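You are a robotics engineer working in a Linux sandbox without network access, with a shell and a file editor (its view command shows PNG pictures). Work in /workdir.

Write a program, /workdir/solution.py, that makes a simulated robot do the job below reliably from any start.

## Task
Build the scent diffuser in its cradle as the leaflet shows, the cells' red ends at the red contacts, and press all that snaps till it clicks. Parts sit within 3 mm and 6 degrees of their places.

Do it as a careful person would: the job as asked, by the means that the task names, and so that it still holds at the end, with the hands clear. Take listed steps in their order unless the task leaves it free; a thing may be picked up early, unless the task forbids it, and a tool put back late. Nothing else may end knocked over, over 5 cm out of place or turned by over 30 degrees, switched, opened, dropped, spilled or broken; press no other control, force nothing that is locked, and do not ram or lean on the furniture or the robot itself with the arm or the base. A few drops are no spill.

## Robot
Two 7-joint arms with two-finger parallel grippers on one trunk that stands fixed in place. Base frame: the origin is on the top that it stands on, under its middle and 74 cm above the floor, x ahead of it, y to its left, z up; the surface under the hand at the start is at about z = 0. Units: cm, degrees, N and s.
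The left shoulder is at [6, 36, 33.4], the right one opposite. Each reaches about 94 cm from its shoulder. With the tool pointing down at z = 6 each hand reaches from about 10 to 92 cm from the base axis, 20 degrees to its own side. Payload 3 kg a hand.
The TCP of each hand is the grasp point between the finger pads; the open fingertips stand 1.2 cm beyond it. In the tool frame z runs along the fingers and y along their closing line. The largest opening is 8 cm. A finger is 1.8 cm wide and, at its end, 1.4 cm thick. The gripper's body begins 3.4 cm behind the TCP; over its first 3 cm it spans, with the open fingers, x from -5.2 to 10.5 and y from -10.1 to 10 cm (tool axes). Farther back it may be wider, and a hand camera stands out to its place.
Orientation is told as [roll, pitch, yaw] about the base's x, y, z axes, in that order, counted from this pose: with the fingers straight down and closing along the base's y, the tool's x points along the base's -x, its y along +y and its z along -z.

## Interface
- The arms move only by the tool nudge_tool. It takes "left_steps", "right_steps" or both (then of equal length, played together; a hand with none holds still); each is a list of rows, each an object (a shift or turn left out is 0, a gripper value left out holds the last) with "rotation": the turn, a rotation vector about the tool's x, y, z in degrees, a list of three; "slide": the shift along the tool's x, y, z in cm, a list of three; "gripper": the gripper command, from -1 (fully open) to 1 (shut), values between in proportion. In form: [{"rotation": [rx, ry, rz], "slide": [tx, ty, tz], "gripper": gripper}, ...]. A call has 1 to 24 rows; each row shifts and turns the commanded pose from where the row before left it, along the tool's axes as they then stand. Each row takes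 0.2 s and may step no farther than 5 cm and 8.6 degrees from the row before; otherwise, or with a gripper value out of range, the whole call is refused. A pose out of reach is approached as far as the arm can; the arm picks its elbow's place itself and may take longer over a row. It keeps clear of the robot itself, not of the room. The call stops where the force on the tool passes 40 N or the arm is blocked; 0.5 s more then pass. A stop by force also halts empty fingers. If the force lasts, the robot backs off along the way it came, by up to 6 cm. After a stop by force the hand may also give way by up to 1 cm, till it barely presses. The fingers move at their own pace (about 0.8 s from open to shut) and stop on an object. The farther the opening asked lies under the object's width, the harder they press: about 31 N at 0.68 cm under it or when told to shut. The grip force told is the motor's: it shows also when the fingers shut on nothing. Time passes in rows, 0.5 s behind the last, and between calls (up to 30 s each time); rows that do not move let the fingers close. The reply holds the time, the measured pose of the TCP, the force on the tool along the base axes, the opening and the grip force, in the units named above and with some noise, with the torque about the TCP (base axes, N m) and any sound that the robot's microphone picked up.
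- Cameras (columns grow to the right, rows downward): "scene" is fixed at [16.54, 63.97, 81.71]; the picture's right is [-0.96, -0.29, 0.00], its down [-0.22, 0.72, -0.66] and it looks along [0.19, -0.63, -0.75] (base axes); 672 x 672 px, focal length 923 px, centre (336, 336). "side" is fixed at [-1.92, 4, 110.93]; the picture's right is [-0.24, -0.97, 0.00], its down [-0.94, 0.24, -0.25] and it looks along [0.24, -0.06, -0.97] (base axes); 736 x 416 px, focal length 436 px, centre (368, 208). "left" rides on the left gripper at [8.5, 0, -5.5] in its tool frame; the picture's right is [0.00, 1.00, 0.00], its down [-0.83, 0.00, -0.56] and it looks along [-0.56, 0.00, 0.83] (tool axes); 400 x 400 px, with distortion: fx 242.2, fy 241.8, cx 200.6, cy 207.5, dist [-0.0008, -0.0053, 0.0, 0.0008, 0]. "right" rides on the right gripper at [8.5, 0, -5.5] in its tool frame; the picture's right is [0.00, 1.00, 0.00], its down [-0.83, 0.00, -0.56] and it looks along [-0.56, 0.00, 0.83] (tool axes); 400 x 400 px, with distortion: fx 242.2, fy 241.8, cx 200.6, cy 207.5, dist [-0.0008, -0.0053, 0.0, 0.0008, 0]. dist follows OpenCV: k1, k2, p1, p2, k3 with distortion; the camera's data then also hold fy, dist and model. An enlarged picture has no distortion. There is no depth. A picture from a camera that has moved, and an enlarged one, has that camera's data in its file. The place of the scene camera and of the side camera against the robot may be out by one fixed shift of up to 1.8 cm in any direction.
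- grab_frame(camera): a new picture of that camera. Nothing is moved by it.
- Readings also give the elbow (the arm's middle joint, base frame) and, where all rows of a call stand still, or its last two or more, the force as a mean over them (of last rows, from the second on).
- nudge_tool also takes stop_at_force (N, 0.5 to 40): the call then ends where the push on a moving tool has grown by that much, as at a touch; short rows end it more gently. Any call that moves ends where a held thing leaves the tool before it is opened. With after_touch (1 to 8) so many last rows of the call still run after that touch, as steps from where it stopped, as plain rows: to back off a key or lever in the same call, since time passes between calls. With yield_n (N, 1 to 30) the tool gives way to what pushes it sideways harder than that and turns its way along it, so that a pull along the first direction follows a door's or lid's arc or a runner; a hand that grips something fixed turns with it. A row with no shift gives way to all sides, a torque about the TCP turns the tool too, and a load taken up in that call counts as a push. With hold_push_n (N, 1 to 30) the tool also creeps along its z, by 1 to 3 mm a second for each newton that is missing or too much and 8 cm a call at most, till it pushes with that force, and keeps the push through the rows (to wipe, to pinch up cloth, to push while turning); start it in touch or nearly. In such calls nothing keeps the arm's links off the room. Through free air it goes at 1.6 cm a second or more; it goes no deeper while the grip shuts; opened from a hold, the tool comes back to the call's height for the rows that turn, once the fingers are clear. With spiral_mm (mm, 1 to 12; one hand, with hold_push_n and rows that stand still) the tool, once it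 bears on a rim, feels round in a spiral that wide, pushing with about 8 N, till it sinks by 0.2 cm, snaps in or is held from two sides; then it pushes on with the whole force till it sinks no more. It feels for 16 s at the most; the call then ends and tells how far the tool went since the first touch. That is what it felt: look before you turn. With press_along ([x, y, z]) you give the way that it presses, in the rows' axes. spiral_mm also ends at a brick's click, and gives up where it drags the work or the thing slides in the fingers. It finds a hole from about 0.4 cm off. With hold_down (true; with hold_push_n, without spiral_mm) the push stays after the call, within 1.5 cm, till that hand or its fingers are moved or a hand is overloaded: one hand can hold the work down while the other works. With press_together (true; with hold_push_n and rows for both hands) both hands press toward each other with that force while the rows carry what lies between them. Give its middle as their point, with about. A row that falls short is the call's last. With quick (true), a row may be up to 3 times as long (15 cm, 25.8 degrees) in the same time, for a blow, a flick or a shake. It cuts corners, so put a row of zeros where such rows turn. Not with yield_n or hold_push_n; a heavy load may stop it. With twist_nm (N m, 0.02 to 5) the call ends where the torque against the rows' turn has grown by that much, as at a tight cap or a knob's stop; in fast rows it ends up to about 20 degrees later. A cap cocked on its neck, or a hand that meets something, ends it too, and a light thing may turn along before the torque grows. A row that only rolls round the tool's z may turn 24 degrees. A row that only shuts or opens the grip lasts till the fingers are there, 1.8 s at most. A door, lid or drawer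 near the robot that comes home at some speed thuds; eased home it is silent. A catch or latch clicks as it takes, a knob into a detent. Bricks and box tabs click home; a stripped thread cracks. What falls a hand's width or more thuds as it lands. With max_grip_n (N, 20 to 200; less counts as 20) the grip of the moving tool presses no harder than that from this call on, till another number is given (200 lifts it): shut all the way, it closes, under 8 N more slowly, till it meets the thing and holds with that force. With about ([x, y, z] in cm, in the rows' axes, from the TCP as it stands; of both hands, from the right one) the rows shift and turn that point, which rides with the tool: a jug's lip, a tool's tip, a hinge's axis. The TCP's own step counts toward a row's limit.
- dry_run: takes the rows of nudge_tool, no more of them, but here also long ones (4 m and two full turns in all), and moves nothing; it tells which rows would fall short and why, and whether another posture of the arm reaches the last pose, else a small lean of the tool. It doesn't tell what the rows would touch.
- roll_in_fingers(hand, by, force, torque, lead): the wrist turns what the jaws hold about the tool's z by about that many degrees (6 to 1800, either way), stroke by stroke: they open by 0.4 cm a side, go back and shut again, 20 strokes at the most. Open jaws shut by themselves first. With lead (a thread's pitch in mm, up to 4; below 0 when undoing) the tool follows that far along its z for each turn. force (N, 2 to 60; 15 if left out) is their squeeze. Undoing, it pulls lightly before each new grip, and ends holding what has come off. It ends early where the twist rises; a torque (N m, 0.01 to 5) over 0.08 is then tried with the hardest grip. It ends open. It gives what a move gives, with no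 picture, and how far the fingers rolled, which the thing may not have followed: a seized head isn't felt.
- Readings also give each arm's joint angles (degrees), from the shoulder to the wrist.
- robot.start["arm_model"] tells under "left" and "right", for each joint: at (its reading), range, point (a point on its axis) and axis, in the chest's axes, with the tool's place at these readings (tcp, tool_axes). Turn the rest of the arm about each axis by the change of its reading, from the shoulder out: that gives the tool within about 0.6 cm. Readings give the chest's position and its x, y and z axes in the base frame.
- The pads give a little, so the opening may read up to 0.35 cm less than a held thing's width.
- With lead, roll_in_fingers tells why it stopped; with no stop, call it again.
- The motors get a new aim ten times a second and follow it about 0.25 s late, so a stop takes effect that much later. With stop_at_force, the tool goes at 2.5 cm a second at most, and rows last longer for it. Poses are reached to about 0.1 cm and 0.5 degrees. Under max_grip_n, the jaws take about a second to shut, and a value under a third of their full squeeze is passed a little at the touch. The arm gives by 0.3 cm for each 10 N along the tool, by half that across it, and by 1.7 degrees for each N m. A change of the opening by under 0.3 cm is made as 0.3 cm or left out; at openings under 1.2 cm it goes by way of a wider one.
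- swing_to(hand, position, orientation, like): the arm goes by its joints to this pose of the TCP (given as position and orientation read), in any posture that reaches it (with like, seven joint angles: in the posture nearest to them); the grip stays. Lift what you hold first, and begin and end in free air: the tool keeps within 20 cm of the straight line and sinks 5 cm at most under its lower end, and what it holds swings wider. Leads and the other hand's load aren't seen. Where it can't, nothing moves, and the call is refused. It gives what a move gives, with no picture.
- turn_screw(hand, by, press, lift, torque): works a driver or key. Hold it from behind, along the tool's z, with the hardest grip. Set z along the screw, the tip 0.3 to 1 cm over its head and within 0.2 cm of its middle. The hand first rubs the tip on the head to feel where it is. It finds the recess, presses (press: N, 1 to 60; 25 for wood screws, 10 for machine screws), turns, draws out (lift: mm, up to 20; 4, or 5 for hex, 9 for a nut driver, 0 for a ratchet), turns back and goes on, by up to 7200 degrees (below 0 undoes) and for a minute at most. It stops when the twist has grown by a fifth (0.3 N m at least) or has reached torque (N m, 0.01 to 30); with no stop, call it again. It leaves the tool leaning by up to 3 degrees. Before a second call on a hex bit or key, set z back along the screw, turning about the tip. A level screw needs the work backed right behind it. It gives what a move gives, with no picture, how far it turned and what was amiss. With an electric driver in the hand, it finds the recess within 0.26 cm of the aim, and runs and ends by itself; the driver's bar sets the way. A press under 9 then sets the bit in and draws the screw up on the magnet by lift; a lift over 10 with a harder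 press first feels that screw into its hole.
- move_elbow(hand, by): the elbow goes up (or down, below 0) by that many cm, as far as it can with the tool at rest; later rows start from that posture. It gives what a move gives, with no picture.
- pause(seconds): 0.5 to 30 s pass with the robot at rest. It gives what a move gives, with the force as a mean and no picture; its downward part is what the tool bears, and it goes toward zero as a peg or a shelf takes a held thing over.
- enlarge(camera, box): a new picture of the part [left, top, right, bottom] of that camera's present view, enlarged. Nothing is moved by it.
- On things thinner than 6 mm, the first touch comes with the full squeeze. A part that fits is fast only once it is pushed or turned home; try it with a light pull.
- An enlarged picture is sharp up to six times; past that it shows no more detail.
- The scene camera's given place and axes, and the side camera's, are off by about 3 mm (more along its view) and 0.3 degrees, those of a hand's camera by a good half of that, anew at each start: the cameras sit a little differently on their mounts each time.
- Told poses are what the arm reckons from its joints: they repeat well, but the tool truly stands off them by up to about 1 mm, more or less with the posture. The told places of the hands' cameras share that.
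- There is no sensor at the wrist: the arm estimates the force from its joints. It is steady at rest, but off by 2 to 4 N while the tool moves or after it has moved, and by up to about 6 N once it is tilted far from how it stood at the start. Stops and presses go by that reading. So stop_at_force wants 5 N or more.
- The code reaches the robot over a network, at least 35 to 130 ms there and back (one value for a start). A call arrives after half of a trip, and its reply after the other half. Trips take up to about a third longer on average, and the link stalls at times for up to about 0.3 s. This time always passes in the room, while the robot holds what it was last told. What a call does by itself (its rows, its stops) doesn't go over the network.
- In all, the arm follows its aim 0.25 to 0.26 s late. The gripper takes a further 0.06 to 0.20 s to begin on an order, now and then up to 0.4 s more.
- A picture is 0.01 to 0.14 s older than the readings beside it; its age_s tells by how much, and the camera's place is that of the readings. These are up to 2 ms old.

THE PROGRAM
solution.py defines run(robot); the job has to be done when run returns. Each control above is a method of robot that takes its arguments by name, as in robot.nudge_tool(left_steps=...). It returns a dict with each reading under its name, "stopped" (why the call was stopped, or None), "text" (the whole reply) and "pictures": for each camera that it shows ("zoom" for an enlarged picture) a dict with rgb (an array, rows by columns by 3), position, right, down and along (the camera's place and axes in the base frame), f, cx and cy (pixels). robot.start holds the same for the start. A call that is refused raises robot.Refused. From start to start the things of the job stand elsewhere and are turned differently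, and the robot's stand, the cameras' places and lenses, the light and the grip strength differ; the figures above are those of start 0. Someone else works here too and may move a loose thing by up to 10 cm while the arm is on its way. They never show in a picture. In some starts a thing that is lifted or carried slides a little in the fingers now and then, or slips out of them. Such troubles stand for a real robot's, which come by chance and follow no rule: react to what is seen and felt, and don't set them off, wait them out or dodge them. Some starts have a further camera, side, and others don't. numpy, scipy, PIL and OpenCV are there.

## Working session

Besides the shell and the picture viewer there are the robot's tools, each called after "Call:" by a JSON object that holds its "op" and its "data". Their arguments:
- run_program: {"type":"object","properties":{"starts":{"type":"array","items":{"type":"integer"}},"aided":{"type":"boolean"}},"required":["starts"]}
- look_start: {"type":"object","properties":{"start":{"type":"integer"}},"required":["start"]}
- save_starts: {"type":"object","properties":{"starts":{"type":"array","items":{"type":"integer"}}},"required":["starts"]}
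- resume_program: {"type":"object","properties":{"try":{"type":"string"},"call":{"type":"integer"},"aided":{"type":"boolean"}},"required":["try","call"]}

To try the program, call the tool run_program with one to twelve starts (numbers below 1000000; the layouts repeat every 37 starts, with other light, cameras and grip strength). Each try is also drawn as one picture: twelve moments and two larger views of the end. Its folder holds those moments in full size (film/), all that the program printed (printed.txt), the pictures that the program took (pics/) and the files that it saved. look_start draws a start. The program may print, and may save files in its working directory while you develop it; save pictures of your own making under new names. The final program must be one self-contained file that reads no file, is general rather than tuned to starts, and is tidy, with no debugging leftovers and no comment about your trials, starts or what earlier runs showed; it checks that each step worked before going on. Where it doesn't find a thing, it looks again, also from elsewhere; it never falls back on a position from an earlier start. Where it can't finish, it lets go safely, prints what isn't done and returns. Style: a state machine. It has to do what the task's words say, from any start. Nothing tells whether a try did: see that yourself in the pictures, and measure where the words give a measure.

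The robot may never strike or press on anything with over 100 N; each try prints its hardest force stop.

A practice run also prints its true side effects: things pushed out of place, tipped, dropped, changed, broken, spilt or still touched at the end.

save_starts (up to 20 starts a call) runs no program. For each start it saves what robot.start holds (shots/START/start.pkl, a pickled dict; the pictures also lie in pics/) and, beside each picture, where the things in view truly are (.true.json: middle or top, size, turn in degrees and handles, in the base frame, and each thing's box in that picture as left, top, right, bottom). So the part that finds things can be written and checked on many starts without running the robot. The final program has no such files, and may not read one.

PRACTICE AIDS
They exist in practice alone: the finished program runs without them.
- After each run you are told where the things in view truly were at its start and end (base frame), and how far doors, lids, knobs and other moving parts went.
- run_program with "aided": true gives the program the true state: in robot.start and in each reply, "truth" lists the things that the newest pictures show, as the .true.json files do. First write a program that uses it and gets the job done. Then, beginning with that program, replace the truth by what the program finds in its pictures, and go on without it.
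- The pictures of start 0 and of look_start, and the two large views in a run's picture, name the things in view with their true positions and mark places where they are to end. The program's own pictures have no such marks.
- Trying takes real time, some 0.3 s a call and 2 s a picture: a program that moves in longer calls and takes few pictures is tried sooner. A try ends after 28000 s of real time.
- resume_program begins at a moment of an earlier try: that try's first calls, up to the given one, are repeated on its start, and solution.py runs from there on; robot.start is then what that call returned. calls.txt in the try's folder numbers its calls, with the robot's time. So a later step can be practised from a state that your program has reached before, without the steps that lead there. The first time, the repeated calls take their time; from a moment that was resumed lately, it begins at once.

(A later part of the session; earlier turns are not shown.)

```bash
cd /workdir && cat src/e_kit.py src/f_finding.py
```

```text
# ----------------------------------------------------------------------------
# What is known of each kind of thing, and the leaflet's steps
# ----------------------------------------------------------------------------

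LEANS = (0, -12, 10, 20, 30, 45)


@dataclass(eq=False)
class Grip:
    pose: np.ndarray  # of the tool, in the part's frame
    width: float
    final: bool       # whether the part can be put in its seat this way


def grips(point, width, yaws=(0,), slides=(0,), final=True):
    """Ways to take a part at the point: from above or leaning, and slid along x only to move it about."""
    found = []
    for yaw, lean, slide in itertools.product(yaws, LEANS, slides):
        cosine, sine = polar(1.0, lean)
        lift = FINGERTIP * (cosine - 1) + FINGER_WIDTH / 2 * abs(sine)
        pose = frame(np.add(point, (slide, 0, lift)), tool_axes(yaw, lean))
        found.append(Grip(pose, width, final and lean <= 30 and slide == 0))
    return found


def side_grips(height, width, leans):
    """Ways to take a part that lies on its side; with the smaller leans it can be stood up."""
    return [Grip(frame((0, 0, height), tool_axes(0, lean)), width, False) for lean in leans]


@dataclass(eq=False)
class Kind:
    name: str
    shape: Shape
    colour: str
    period: float = 0                         # the turn about z that leaves it the same; 0 where it is round
    grips: list = field(default_factory=list)
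    marks: tuple = ()                         # patches that tell it apart: colour, middle, radius
    rests: tuple = (np.eye(4),)               # the ways in which it may lie on the table
    reversible: bool = False                  # whether it is the same upside down
    squeeze: float = 0                        # the opening asked to hold it
    grip_force: float = 200

    @cached_property
    def height(self):
        return self.shape.skin[:, 2].max()

    @cached_property
    def twins(self):
        """The moves that leave the part as it was."""
        twins = [flat(yaw=yaw) for yaw in np.arange(0, 360, self.period or 15)]
        if self.reversible:
            twins += [frame((0, 0, self.height), turn((180, 0, 0))) @ twin for twin in twins]
        return np.array(twins)


def on_its_side(radius, height):
    return frame((-height / 2, 0, radius), LYING)


ALONG, ACROSS, FIFTHS = (0, 180), (90, 270), (0, 18, 36, 54)
CRADLE = Kind("cradle", cradle_shape(), "white", 180, marks=[("dark", (a * 9.17, 0, 1.2), 0.25) for a in SIDES])
RACK = Kind("cell rack", rack_shape(), "white", 180,
            marks=[("dark", (a * 2.4, b * 1.6, 0.8), 0.25) for a in SIDES for b in SIDES])
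CHASSIS = Kind("chassis", chassis_shape(), "grey", 360, grips((-0.5, 0, 1.35), 5.8, ALONG, (0, -4.5, 5.5)),
               marks=[("red", (-2.92, b * 1.1, 2.0), 0.4) for b in SIDES])
FAN = Kind("fan", fan_shape(), "dark", 90, grips((0, 0, 1.4), 4.0), marks=[("white", (0, 0, 1.0), 0.45)])
RETAINER = Kind("fan retainer", button_shape(0.6, 0.9), "orange", 0, grips((0, 0, 1.4), 1.2))
BOARD = Kind("circuit board", board_shape(), "green", 360, grips((0, 0.45, 1.55), 1.36, ACROSS) + grips((0, -0.128, 1.5), 3.22, ALONG, final=False),
             marks=[("pale", (0, 0.8, 1.16), 0.55)] + [("neutral", (a * 1.1, -1.3, 0.9), 0.35) for a in SIDES])
CELL = Kind("cell", cell_shape(), "lime", 360,
            grips((0, 0, 1.65), 1.42, ALONG, np.arange(-4, 5) / 2) + grips((0, 0, 1.5), 5.0, ACROSS, final=False),
            marks=[("red", (1.8, 0, 1.1), 0.4)])
COVER = Kind("cover", cover_shape(), "white", 360, grips((0, 0, 2.4), 5.8, ALONG, (0, -5, 5)),
             marks=[("not white", (-5.6, 0, 2.9), 1.7)])
HATCH = Kind("battery hatch", hatch_shape(), "teal", 180,
             grips((0, 0, 2.03), 1.19) + grips((0, 0, 2.03), 2.7, (90,)), marks=[("teal", (0, 0, 1.6), 1.2)])
RED_CAP = Kind("red key cap", button_shape(0.7, 1.1), "red", 0, grips((0, 0, 1.4), 1.4))
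GREEN_CAP = Kind("green key cap", button_shape(0.7, 1.1), "green", 0, grips((0, 0, 1.4), 1.4))
KNOB = Kind("speed knob", knob_shape(), "dark", 0, grips((0, 0, 1.5), 1.85))
FILTER = Kind("filter pad", filter_shape(), "dark", 0, grips((0, 0, 1.7), 4.0), marks=[("dark", (0, 0, 0.9), 0.6)],
              squeeze=3.35)
CUP = Kind("turret cup", cup_shape(), "teal", 72, grips((0, 0, 1.7), 5.5, FIFTHS))
BUNDLE = Kind("tube bundle", bundle_shape(), "pale", 72, grips((0, 0, 6.4), 3.96, (90, 126)),
              marks=[("pale", (0, 0, 6.8), 1.6)])
SLEEVE = Kind("clear sleeve", sleeve_shape(), "hazy", 0,
              grips((0, 0, 6.0), 5.52) + side_grips(5.6, 5.52, (-44, -36)) + side_grips(3.4, 5.52, (-90, -70)),
              rests=(np.eye(4), on_its_side(2.762, 6.8)), reversible=True, grip_force=20)
VENT_CAP = Kind("vent cap", vent_cap_shape(), "white", 72, grips((0, 0, 2.0), 5.53, FIFTHS))


@dataclass(eq=False)
class Step:
    kind: Kind
    seat: tuple           # in the chassis' frame
    depth: float          # how far the part goes in
    snaps: bool = True
    straddle: float = 0   # the opening at which the fingertips bear on the part
    let_go: float = 0     # how far above the seat the fingers run out of room


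LEAFLET = [
    Step(CHASSIS, (0, 0, 0), 0.7, snaps=False),
    Step(FAN, (TURRET_X, 0, 1.4), 1.6, snaps=False),
    Step(RETAINER, (TURRET_X + 1.6, 1.6, 2.4), 0.6),
    Step(RETAINER, (TURRET_X - 1.6, -1.6, 2.4), 0.6),
    Step(BOARD, (0, 0, 1.9), 0.7, snaps=False),
    Step(CELL, (-5.6, 1.1, 1.5), 1.4),
    Step(CELL, (-5.6, -1.1, 1.5), 1.4, let_go=1.05),
    Step(COVER, (0, 0, 0.8), 3.9, straddle=3.6),
    Step(HATCH, (-5.6, 0, 3.3), 0.5),
    Step(RED_CAP, (1.1, -1.3, 3.9), 0.8),
    Step(GREEN_CAP, (-1.1, -1.3, 3.9), 0.8),
    Step(KNOB, (0, 0.8, 3.9), 0.9),
    Step(FILTER, (TURRET_X, 0, 3.7), 0.5, snaps=False),
    Step(CUP, (TURRET_X, 0, 3.7), 0.9, straddle=3.6),
    Step(BUNDLE, (TURRET_X, 0, 4.88), 2.3, snaps=False),
    Step(SLEEVE, (TURRET_X, 0, 5.6), 6.1, straddle=4.2),
    Step(VENT_CAP, (TURRET_X, 0, 11.83), 0.7),
]
CRADLE_FLOOR, COVER_TOP = 0.6, 2.9


@dataclass(eq=False)
class Thing:
    kind: Kind
    pose: np.ndarray
    rating: float = 1.0

    def points(self):
        return carry(self.pose, self.kind.shape.skin)

    def body(self):
        return self.kind.shape, self.pose

# ----------------------------------------------------------------------------
# Finding things by colour and outline
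# ----------------------------------------------------------------------------

ANY = (-9, 9)
COLOURS = {  # ranges of log brightness, blueness and greenness, counted from the table's
    "table": ((-9, 0.6), (-0.27, 0.45), (-0.13, 0.13)),
    "neutral": (ANY, (-0.9, -0.27), (-0.15, 0.15)),
    "dark": ((-9, 0.3), (-0.9, -0.27), (-0.15, 0.15)),
    "grey": ((-0.3, 0.8), (-0.9, -0.3), (-0.15, 0.15)),
    "hazy": ((0.15, 1.2), (-0.7, -0.17), (-0.15, 0.15)),
    "pale": ((0.25, 9), (-1.0, -0.3), (-0.15, 0.15)),
    "white": ((0.55, 9), (-1.0, -0.3), (-0.15, 0.15)),
    "not white": ((-9, 0.4), ANY, ANY),
    "orange": (ANY, (-9, -1.0), (-0.22, 0.22)),
    "red": (ANY, (-9, -0.85), (-9, -0.22)),
    "lime": (ANY, (-9, -0.75), (0.28, 9)),
    "green": (ANY, (-0.75, -0.05), (0.2, 9)),
    "teal": (ANY, (-0.05, 0.7), (0.17, 9)),
}
BITS = {name: 1 << k for k, name in enumerate(["seen", *COLOURS])}


def colour_bits(picture):
    """For each pixel the colours that it may be; none where the hand is in the way."""
    red, green, blue = np.log(picture.soft + 6).transpose(2, 0, 1)
    tone = np.dstack([(red + green + blue) / 3, blue - red, green - (red + blue) / 2])
    bluish = (np.abs(tone[..., 1] - 0.74) < 0.41) & (np.abs(tone[..., 2]) < 0.15)
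    tone -= np.median(tone[bluish], axis=0) if bluish.mean() > 0.02 else (np.median(tone[..., 0]) - 0.8, 0.55, 0.02)
    bits = np.full(bluish.shape, BITS["seen"], np.uint16)
    for name, ranges in COLOURS.items():
        low, high = np.transpose(ranges)
        bits[cv2.inRange(tone, low.astype(float), high.astype(float)) > 0] |= BITS[name]
    coarse = np.dstack(np.meshgrid(*(np.linspace(0, size - 1, 80) for size in picture.size)))
    hand = hidden_by([picture.hand], picture.on_plane(coarse, 0).reshape(-1, 3), picture.eye, 0.15)
    bits[cv2.resize(hand.reshape(80, 80).astype(np.float32), tuple(picture.size)) > 0] = 0
    return bits


class Grid:
    """Square cells over the table; the pose is that of the first cell."""

    def __init__(self, pose, extent, cell):
        self.pose, self.cell = pose, cell
        self.size = tuple(int(length / cell) + 1 for length in extent)

    def lay(self, image, picture, z):
        """The picture's image as it falls on the cells at this height."""
        lens = np.array([[picture.f, 0, picture.centre[0]], [0, picture.f, picture.centre[1]], [0, 0, 1]])
        cells = np.c_[self.pose[:3, :2] * self.cell, self.pose[:3, 3] + z * UP - picture.eye]
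        return cv2.warpPerspective(image, lens @ picture.pose[:3, :3].T @ cells, self.size,
                                   flags=cv2.INTER_NEAREST | cv2.WARP_INVERSE_MAP)

    def places(self, rows, columns, z=0.0):
        return carry(self.pose, np.stack(np.broadcast_arrays(columns * self.cell, rows * self.cell, z), -1))


def disc(radius):
    return cv2.getStructuringElement(cv2.MORPH_ELLIPSE, (2 * int(round(radius)) + 1,) * 2)


def outline(points):
    return cv2.convexHull(np.round(np.asarray(points)[:, :2] * 16).astype(np.int32))


class Finder:
    """Looks for things on the table in a set of pictures."""

    def __init__(self, pictures, grid):
        self.pictures, self.grid, self.shares = pictures, grid, {}
        self.bits = [colour_bits(picture) for picture in pictures]

    def share(self, colour, z):
        """For each cell the share of its views that show the colour, and whether it is seen at all."""
        key = colour, round(z * 4) / 4
        if key not in self.shares:
            hits, seen = np.zeros((2, *self.grid.size[::-1]), np.float32)
            for picture, bits in zip(self.pictures, self.bits):
                laid = self.grid.lay(bits, picture, key[1])
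                hits += (laid & BITS[colour]) > 0
                seen += laid > 0
            self.shares[key] = hits / np.maximum(seen, 1), np.minimum(seen, 1)
        return self.shares[key]

    @staticmethod
    def mean_under(mask, layer):
        values, seen = (cv2.filter2D(image, -1, mask / np.float32(mask.sum()), borderType=cv2.BORDER_CONSTANT)
                        for image in layer)
        return np.clip(values / np.maximum(seen, 0.6), 0, 1)

    def likeness(self, kind, pose):
        """For each cell how well the colours there suit the kind, lying as in the pose."""
        cell, points = self.grid.cell, carry(pose, kind.shape.skin)
        half = int(np.abs(points[:, :2]).max() / cell) + 6
        foot = cv2.fillConvexPoly(np.zeros((2 * half + 1,) * 2, np.uint8), outline(points / cell + half), 1, shift=4)
        inside, ring = cv2.erode(foot, disc(1)), cv2.dilate(foot, disc(4)) - cv2.dilate(foot, disc(1))
        own, (table, seen) = self.share(kind.colour, points[:, 2].mean()), self.share("table", 0)
        score = self.mean_under(inside, own) * (1 - 0.7 * self.mean_under(ring, own))
        score *= 0.2 + 0.8 * self.mean_under(ring, (np.minimum(2.5 * table, 1), seen)) ** 2
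        for colour, group in itertools.groupby(kind.marks, lambda mark: mark[0]):
            patches = np.zeros_like(foot)
            for _, middle, radius in group:
                x, y, z = carry(pose, middle)
                cv2.circle(patches, (round(x / cell) + half, round(y / cell) + half), round(radius / cell), 1, -1)
            score *= 0.25 + 0.75 * self.mean_under(patches, self.share(colour, z))
        return score

    def guesses(self, kind, count):
        """The likeliest poses of the kind, with their scores."""
        found = []
        for rest in kind.rests:
            period = kind.period if rest[2, 2] > 0.9 else 180
            size = np.abs(carry(rest, kind.shape.skin)[:, :2]).max()
            yaws = np.arange(0, period, np.clip(35 / size, 4, 15)) if period > 72 else [0]
            best, turns = np.zeros((2, *self.grid.size[::-1]), np.float32)
            for yaw in yaws:
                score = self.likeness(kind, flat(yaw=yaw) @ rest)
                turns[score > best] = yaw
                best = np.maximum(best, score)
            for _ in range(count):
                row, column = np.unravel_index(best.argmax(), best.shape)
                place = self.grid.places(row, column)
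                found.append((float(best[row, column]), flat(*place, turns[row, column]) @ rest))
                cv2.circle(best, (int(column), int(row)), int(max(0.7 * size, 1.2) / self.grid.cell), 0, -1)
        return sorted(found, key=lambda guess: -guess[0])

    def nearest_pictures(self, points):
        showing = [picture for picture in self.pictures if picture.shows(picture.project(points)[0]).mean() > 0.15]
        return sorted(showing, key=lambda picture: np.linalg.norm(picture.eye - points.mean(0)))[:5]

    def examine(self, kind, score, pose, propped=False):
        pictures = self.nearest_pictures(carry(pose, kind.shape.skin))
        fit = fit_propped(kind, raised(pose, 0.4), 0.3, pictures) if propped else fit_resting(kind, pose, 0.3, pictures)
        return Thing(kind, fit.pose if propped else levelled(kind, fit.pose), score * fit.support)

    def find(self, kinds, known=()):
        """One thing for each entry of the list, as far as they show; no two in one place."""
        candidates = []
        for kind in dict.fromkeys(kinds):
            guesses = self.guesses(kind, kinds.count(kind) + 3)
            least = max(0.04, 0.3 * guesses[kinds.count(kind) - 1][0])
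            candidates += [self.examine(kind, score, pose) for score, pose in guesses if score > least]
        self.candidates = candidates
        wanted, found = list(kinds), []
        for thing in sorted(candidates, key=lambda thing: -thing.rating):
            rivals = [other for other in [*known, *found] if {thing.kind, other.kind} != {CELL, RACK}]
            if thing.kind in wanted and thing.rating > 0.03 and all(overlap(thing, other) < 0.3 for other in rivals):
                wanted.remove(thing.kind)
                found.append(thing)
        return [self.examine(thing.kind, 1, thing.pose, True) if props_under(thing, [*known, *found]) else thing
                for thing in found]


def levelled(kind, pose):
    """The nearest pose in which the thing lies flat on the table."""
    rest = max(kind.rests, key=lambda rest: rest[2, :3] @ pose[2, :3])
    return flat(*(pose @ inverse(rest))[:2, 3], 0, heading((pose @ inverse(rest))[:3, 0])) @ rest


def fit_resting(kind, pose, doubt, pictures, blockers=()):
    pose = levelled(kind, pose)
    upright = pose[2, 2] > 0.9
    turns = np.arange(0, 72, 18) if kind.period == 72 and upright else [0]
    cov = spread((doubt, doubt, 0.06), (0.15, 0.15, 7 if len(turns) > 1 else 0.01 if upright and not kind.period else 15 * doubt))
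    return max((fit_shape(kind.shape, pose @ flat(yaw=by), cov, pictures, blockers) for by in turns), key=lambda fit: fit.support)


def fit_propped(kind, pose, doubt, pictures, blockers=()):
    """Fits a thing that is round about its x and lies on something."""
    return fit_shape(kind.shape, pose, spread([doubt] * 3, (0.01, 20 * doubt, 15 * doubt), pose[:3, :3]), pictures, blockers)


def overlap(a, b):
    """The share of the smaller footprint that lies in the other."""
    hulls = [cv2.convexHull(thing.points()[:, :2].astype(np.float32)) for thing in (a, b)]
    return cv2.intersectConvexConvex(*hulls)[0] / min(map(cv2.contourArea, hulls))


def props_under(thing, others):
    return [other for other in others if thing.kind is CELL and other.kind is RACK and overlap(thing, other) > 0.01]
```

```bash
cd /workdir && cat src/g_bench.py src/h_planning.py
```

```text
# ----------------------------------------------------------------------------
# Where everything is, and how much room the hand has
# ----------------------------------------------------------------------------

LEAFLET_SLOPE = 2.14
TRUNK, PEDESTAL = Shape().post(7.0, (0, 40)).skin[::3], Shape().post(7.5, (0, 30)).skin[::3]


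def run_sums(values, inside):
    """Along each row, the sum of the values since the row last was not inside."""
    total = np.cumsum(values, axis=1)
    return total - np.maximum.accumulate(np.where(inside, 0, total), axis=1)


class Room:
    """The table, and as points whatever stands on or behind it besides the known things."""

    def __init__(self, finder, things, hands):
        self.finder = finder
        self.masks = [self.open_table(picture, bits, things) for picture, bits in zip(finder.pictures, finder.bits)]
        self.grid = self.table_grid()
        self.bare = self.seen_through(self.grid, 0)
        cells = self.grid.places(*np.indices(self.bare.shape))
        under_robot = np.any([np.linalg.norm(cells[..., :2] - hand.shoulder[:2], axis=2) < 24 for hand in hands], axis=0)
        heights = self.heights(ndimage.binary_opening(~self.bare & ~under_robot, np.ones((2, 2))))
        heights[:, -1] = 60
        lowest = ndimage.minimum_filter(heights, 3)
        layers = [cells[::2][((heights >= z) & (lowest <= z))[::2]] + z * UP for z in range(1, 61)]
        self.points = np.vstack([TRUNK, *(PEDESTAL + hand.shoulder * (1, 1, 0) for hand in hands), *layers])
        del self.finder, self.masks

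    @staticmethod
    def open_table(picture, bits, things):
        mask = ((bits & BITS["table"]) > 0).astype(np.uint8)
        for thing in things:
            pixels, depth = picture.project(thing.points())
            if depth.min() > 5:
                cv2.fillConvexPoly(mask, outline(pixels), 1, shift=4)
                cv2.polylines(mask, [outline(pixels)], True, 1, int(1.4 * picture.f / depth.mean()) + 1, shift=4)
        return mask

    def seen_through(self, grid, z):
        return np.any([grid.lay(mask, picture, z) for picture, mask in zip(self.finder.pictures, self.masks)], axis=0)

    def table_grid(self):
        """A grid over the table top whose rows run away from the robot."""
        wide = Grid(flat(-60, -160), (200, 320), 0.5)
        labels, _ = ndimage.label(ndimage.binary_opening(self.seen_through(wide, 0), iterations=3))
        table = wide.places(*np.nonzero(labels == np.bincount(labels[labels > 0]).argmax()))
        middle, size, angle = cv2.minAreaRect(table[:, :2].astype(np.float32))
        size = np.array(size[::-1] if round(angle / 90) % 2 else size) - 3
        return Grid(flat(*middle, 0, wrapped(angle, 90)) @ flat(*(-size / 2)), size, 0.5)

    def heights(self, solid):
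        """A leaflet leans back from its foot, a carton rises straight; neither is where the table shows through."""
        behind = run_sums(solid, solid) * self.grid.cell
        brown = np.sum([self.grid.lay(bits & BITS["orange"], picture, 0) > 0
                        for picture, bits in zip(self.finder.pictures, self.finder.bits)], axis=0) > 0
        carton = run_sums(brown & (behind < 2), solid) > 1
        limit = ndimage.maximum_filter(np.where(carton, np.inf, LEAFLET_SLOPE * behind), (3, 1))
        heights = np.zeros(solid.shape)
        for z in range(29):
            solid = solid & (limit > z) & ~self.seen_through(self.grid, z)
            heights += solid
        return heights


def gap_between(boxes, pose, points):
    """The least distance, up to 3 cm, of the points from the boxes that ride with the pose; below 0 inside one."""
    local = carry(inverse(pose), points)
    local = local[((local > boxes[:, 0].min(0) - 3) & (local < boxes[:, 1].max(0) + 3)).all(1)]
    outside = np.maximum(boxes[:, 0] - local[:, None], local[:, None] - boxes[:, 1])
    distance = np.linalg.norm(np.maximum(outside, 0), axis=2) + np.minimum(outside.max(2), 0)
    return float(distance.min(initial=3.0))


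def lowest_corners(boxes, pose):
    return pose[2, 3] + (boxes * pose[2, :3]).min(1).sum(1)


class Bench:
    """The loose parts, the fixtures, and the work with what is built so far."""

    def __init__(self):
        self.room, self.work, self.loose, self.fixtures = None, None, [], []
        self.built = [Thing(CRADLE, flat(z=-CRADLE_FLOOR))]

    def assembly(self):
        return Group(*(thing.body() for thing in self.built))

    def placed(self):
        return [Thing(thing.kind, self.work @ thing.pose) for thing in self.built]

    def surroundings(self, places, but=None):
        """What is near these places, for telling gaps: the room's points and those of the things."""
        things = [thing.points() for thing in self.placed() + self.fixtures + self.loose if thing is not but]
        low, high = np.min(places, axis=0)[:2] - 28, np.max(places, axis=0)[:2] + 28
        return Surroundings(*(points[((points[:, :2] > low) & (points[:, :2] < high)).all(1)]
                              for points in (self.room.points, np.vstack(things))))


@dataclass
class Surroundings:
    room: np.ndarray
    things: np.ndarray

    def gap(self, boxes, pose):
        """The room is known less exactly than the things, so it counts as nearer."""
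        low = lowest_corners(boxes, pose).min() - 3
        room, things = (points[points[:, 2] > low] for points in (self.room, self.things))
        return min(gap_between(boxes, pose, room) - 0.5, gap_between(boxes, pose, things))

# ----------------------------------------------------------------------------
# Choosing grips, places and ways
# ----------------------------------------------------------------------------

FINGER_PLAY = 0.7       # how much wider than a part the fingers open round it
STAGING_COST = 5.0      # of putting a part down on the way and taking it anew
LEANING_COST = 1.5      # of seating a part with the tool not upright
CARRYING_HEIGHT = 4.2   # of whatever is lowest on the hand
WAISTS = [(0, 99), (38, 99), (38, 62), (38, 54), (38, 46), (36, 38)]   # distances from the shoulder on a way
FRONTS = (-99, 26, 34)                                                 # and how far ahead of the trunk it keeps


@dataclass
class Pickup:
    cost: float
    hand: Hand
    thing: Thing
    twin: np.ndarray
    grip: Grip

    def tool(self):
        return self.thing.pose @ self.twin @ self.grip.pose


@dataclass
class Destination:
    cost: float = np.inf
    pose: np.ndarray = None   # on the table, or for a seat the twin of it
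    seat: bool = False


def effort(hand, tools, lift=5.0):
    """The cost of working at these tool poses and above them."""
    strain = np.maximum(hand.strain(tools), hand.strain(raised(tools, lift)))
    level, down = np.abs(tools[..., 2, 1]) < 0.3, -tools[..., 2, 2]
    return np.where((strain < 1) & level & (down > 0.55), strain ** 2 / 2 + 4 * strain ** 16 + 4 * (1 - down), np.inf)


def tightness(near, tool, opening, least=0.1):
    """The cost of having little room at this tool pose."""
    boxes = hand_boxes(min(opening, WIDE_OPEN))
    corners = lowest_corners(boxes, tool)
    if corners[FINGERS].min() < -0.05 or corners[PALM].min() < 0.7:
        return np.inf
    gap = near.gap(boxes, tool) - least
    return np.inf if gap < 0 else 0.1 * max(0, 2 - gap) ** 2 + 5 * max(0, 1 - gap / 0.4) ** 2


def cheapest(options, default=None):
    return min((option for option in options if np.isfinite(option.cost)), key=lambda option: option.cost, default=default)


class Planner:
    """Plans one step of the leaflet for the bench as it is now."""

    def __init__(self, bench, hands, step):
        self.bench, self.hands, self.step, self.kind = bench, hands, step, step.kind
        self.upright_twins = self.kind.twins[self.kind.twins[:, 2, 2] > 0]
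        self.seatings = {}

    def pickups(self, thing, usable):
        """For each of the usable hands and grips the best way to take the thing."""
        near, own = self.bench.surroundings([thing.pose[:3, 3]], but=thing), thing.points()
        for hand, grip in usable:
            tools, opening = thing.pose @ self.kind.twins @ grip.pose, grip.width + FINGER_PLAY
            costs, best = effort(hand, tools), np.inf
            for k in np.argsort(costs):
                fits = costs[k] < best and gap_between(hand_boxes(opening)[PALM], tools[k], own) > 0.3
                costs[k] += tightness(near, tools[k], opening) if fits else np.inf
                best = min(best, costs[k])
            if np.isfinite(best):
                yield Pickup(best, hand, thing, self.kind.twins[costs.argmin()], grip)

    def seating(self, hand, grip):
        """The best twin of the seat for a part that is held so."""
        if (hand, grip) not in self.seatings:
            seat = raised(self.bench.work @ flat(*self.step.seat), self.step.let_go)
            tools, near = seat @ self.upright_twins @ grip.pose, self.bench.surroundings([seat[:3, 3]])
            costs, best = effort(hand, tools, self.step.depth + 4) + (0 if grip.final else np.inf), np.inf
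            costs += (angle_between(grip.pose[:3, 2], -UP) > 1) * LEANING_COST
            for k in np.argsort(costs):
                costs[k] += tightness(near, tools[k], grip.width + FINGER_PLAY, -0.25) / 2 if costs[k] < best else np.inf
                best = min(best, costs[k])
            self.seatings[hand, grip] = Destination(best, self.upright_twins[costs.argmin()], True)
        return self.seatings[hand, grip]

    def onward(self, pose):
        """The hands and grips that get a part on from lying like this, each with what it costs after the pickup."""
        everything = list(itertools.product(self.hands, self.kind.grips))
        if pose[2, 2] > 0.9:
            costs = {(hand, grip): self.seating(hand, grip).cost for hand, grip in everything}
            return {way: cost for way, cost in costs.items() if cost < min(costs.values()) + 3}
        return {(hand, grip): STAGING_COST + 2 for hand, grip in everything if -0.9 < grip.pose[2, 2] < -0.55 and not grip.final}

    def free_poses(self, rest):
        """Poses on the table with room round the part, and that room."""
        room = self.bench.room
        free = np.pad(room.bare[1:-1, 1:-1], 1)
        for thing in self.bench.placed() + self.bench.fixtures + self.bench.loose:
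            column, row, _ = np.round(carry(inverse(room.grid.pose), thing.points()) / room.grid.cell).astype(int).T
            free[row.clip(0, free.shape[0] - 1), column.clip(0, free.shape[1] - 1)] = False
        space = ndimage.distance_transform_edt(free) * room.grid.cell
        rows, columns = np.nonzero(space[::7, ::7] > 3)
        places = np.array([flat(*place) for place in room.grid.places(7 * rows, 7 * columns)])
        poses = (places[:, None] @ np.array([flat(yaw=yaw) @ rest for yaw in range(0, 360, 20)])).reshape(-1, 4, 4)
        foot = self.kind.shape.skin[::len(self.kind.shape.skin) // 40 + 1]
        under = (inverse(room.grid.pose) @ poses @ np.c_[foot, np.ones(len(foot))].T)[:, 1::-1] / room.grid.cell
        margin = ndimage.map_coordinates(space, under.transpose(1, 0, 2), order=1).min(1)
        return poses[margin > 2], margin[margin > 2]

    @cached_property
    def spots(self):
        """Free poses on the table, with a first guess of the cost of going on from each."""
        found = []
        for rest in self.kind.rests:
            poses, margin = self.free_poses(rest)
            guess = np.full(len(poses), np.inf)
            twins = self.upright_twins[::1 if self.kind.period else 3] if rest[2, 2] > 0.9 else [np.eye(4)]
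            for ((hand, grip), cost), twin in itertools.product(self.onward(rest).items(), twins):
                guess = np.minimum(guess, effort(hand, poses @ (twin @ grip.pose)) + cost)
            found.append((poses, guess + 3 / margin))
        return [np.concatenate(column) for column in zip(*found)]

    def staging(self, hand, grip, origin):
        """The best place to put the part down so that it can be taken anew."""
        poses, guess = self.spots
        costs = guess + effort(hand, poses @ grip.pose) + 0.015 * np.linalg.norm(poses[:, :3, 3] - origin, axis=1)
        best = Destination()
        for _ in range(40):
            k = costs.argmin()
            if STAGING_COST + costs[k] >= best.cost:
                break
            near = self.bench.surroundings([poses[k, :3, 3]])
            cost = STAGING_COST + costs[k] + tightness(near, poses[k] @ grip.pose, grip.width + 2, least=0.4)
            if cost < best.cost:
                onward = self.onward(poses[k])
                again = [pickup.cost + onward[pickup.hand, pickup.grip] for pickup in self.pickups(Thing(self.kind, poses[k]), onward)]
                cost += max(0, min(again, default=np.inf) - guess[k])
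                best = cheapest([best, Destination(cost, poses[k])], best)
            costs[np.abs(poses - poses[k]).max((1, 2)) < 0.7] = np.inf
        return best

    def destination(self, hand, grip, origin, ceiling=np.inf):
        seating = self.seating(hand, grip)
        if min(seating.cost, ceiling) < STAGING_COST + 1:
            return seating
        return cheapest([seating, self.staging(hand, grip, origin)], seating)

    def best_pickup(self, at_work):
        everything = list(itertools.product(self.hands, self.kind.grips))
        options = [pickup for thing in self.bench.loose if thing.kind is self.kind for pickup in self.pickups(thing, everything)]
        best, least = None, np.inf
        for pickup in sorted(options, key=lambda pickup: pickup.cost + min(self.seating(pickup.hand, pickup.grip).cost, 6)):
            cost = pickup.cost + 0.3 * (pickup.hand is not at_work)
            cost += self.destination(pickup.hand, pickup.grip, pickup.thing.pose[:3, 3], least - cost).cost
            if cost < least:
                best, least = pickup, cost
        return best


def ways(bench, hand, goal, boxes, floor):
    """Clear ways to the goal, the lowest first. Each is a list of legs: up, in, round the shoulder, out and down."""
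    a, b = hand.round_shoulder(hand.pose), hand.round_shoulder(goal)
    near = bench.surroundings([(max(FRONTS), goal[1, 3], 0)] + [pose[:3, 3] for pose in [hand.pose, *hand.arc(a, b)]])
    short = apart(hand.pose, goal)[0] < 3
    floor = min(a[2], b[2]) if short else floor - min(lowest_corners(boxes, pose).min() - pose[2, 3] for pose in (hand.pose, goal))
    options = {}
    for front, waist in itertools.product(FRONTS, WAISTS):
        hubs = [hand.round_shoulder(flat(x=max(0, front - pose[0, 3])) @ pose) for pose in (hand.pose, goal)]
        detour = 0
        for hub, pose in zip(hubs, (hand.pose, goal)):
            hub[0] = np.clip(hub[0], *waist)
            detour += apart(hand.pose_at(*hub), pose)[0]
        for height in max(floor, min(a[2], b[2])) + np.arange(0, 40, 2.5):
            tops = np.array([a, *hubs, b])
            tops[:, 2] = np.maximum(tops[:, 2], height)
            options[round(height + 0.15 * detour, 3)] = [a, *tops, b]
    margin = min(1.5, *(near.gap(boxes, pose) for pose in (hand.pose, goal))) - 0.1
    for cost in sorted(options):
        legs = [hand.arc(start, end) for start, end in itertools.pairwise(options[cost]) if np.abs(end - start).max() > 0.01]
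        poses = [hand.pose] + sum(legs, [])
        if hand.strain(np.array(poses[1:] or poses)).max() > max(1.02, hand.strain(hand.pose)):
            continue
        if all(near.gap(boxes, pose) > margin for pose in poses_between(poses)):
            yield legs


def poses_between(corners):
    for start, end in itertools.pairwise(corners):
        count = int(np.ceil((apart(start, end) / (2.0, 10.0)).max()))
        yield from (shifted(start, step_between(start, end) * (k + 1) / count) for k in range(count))
```

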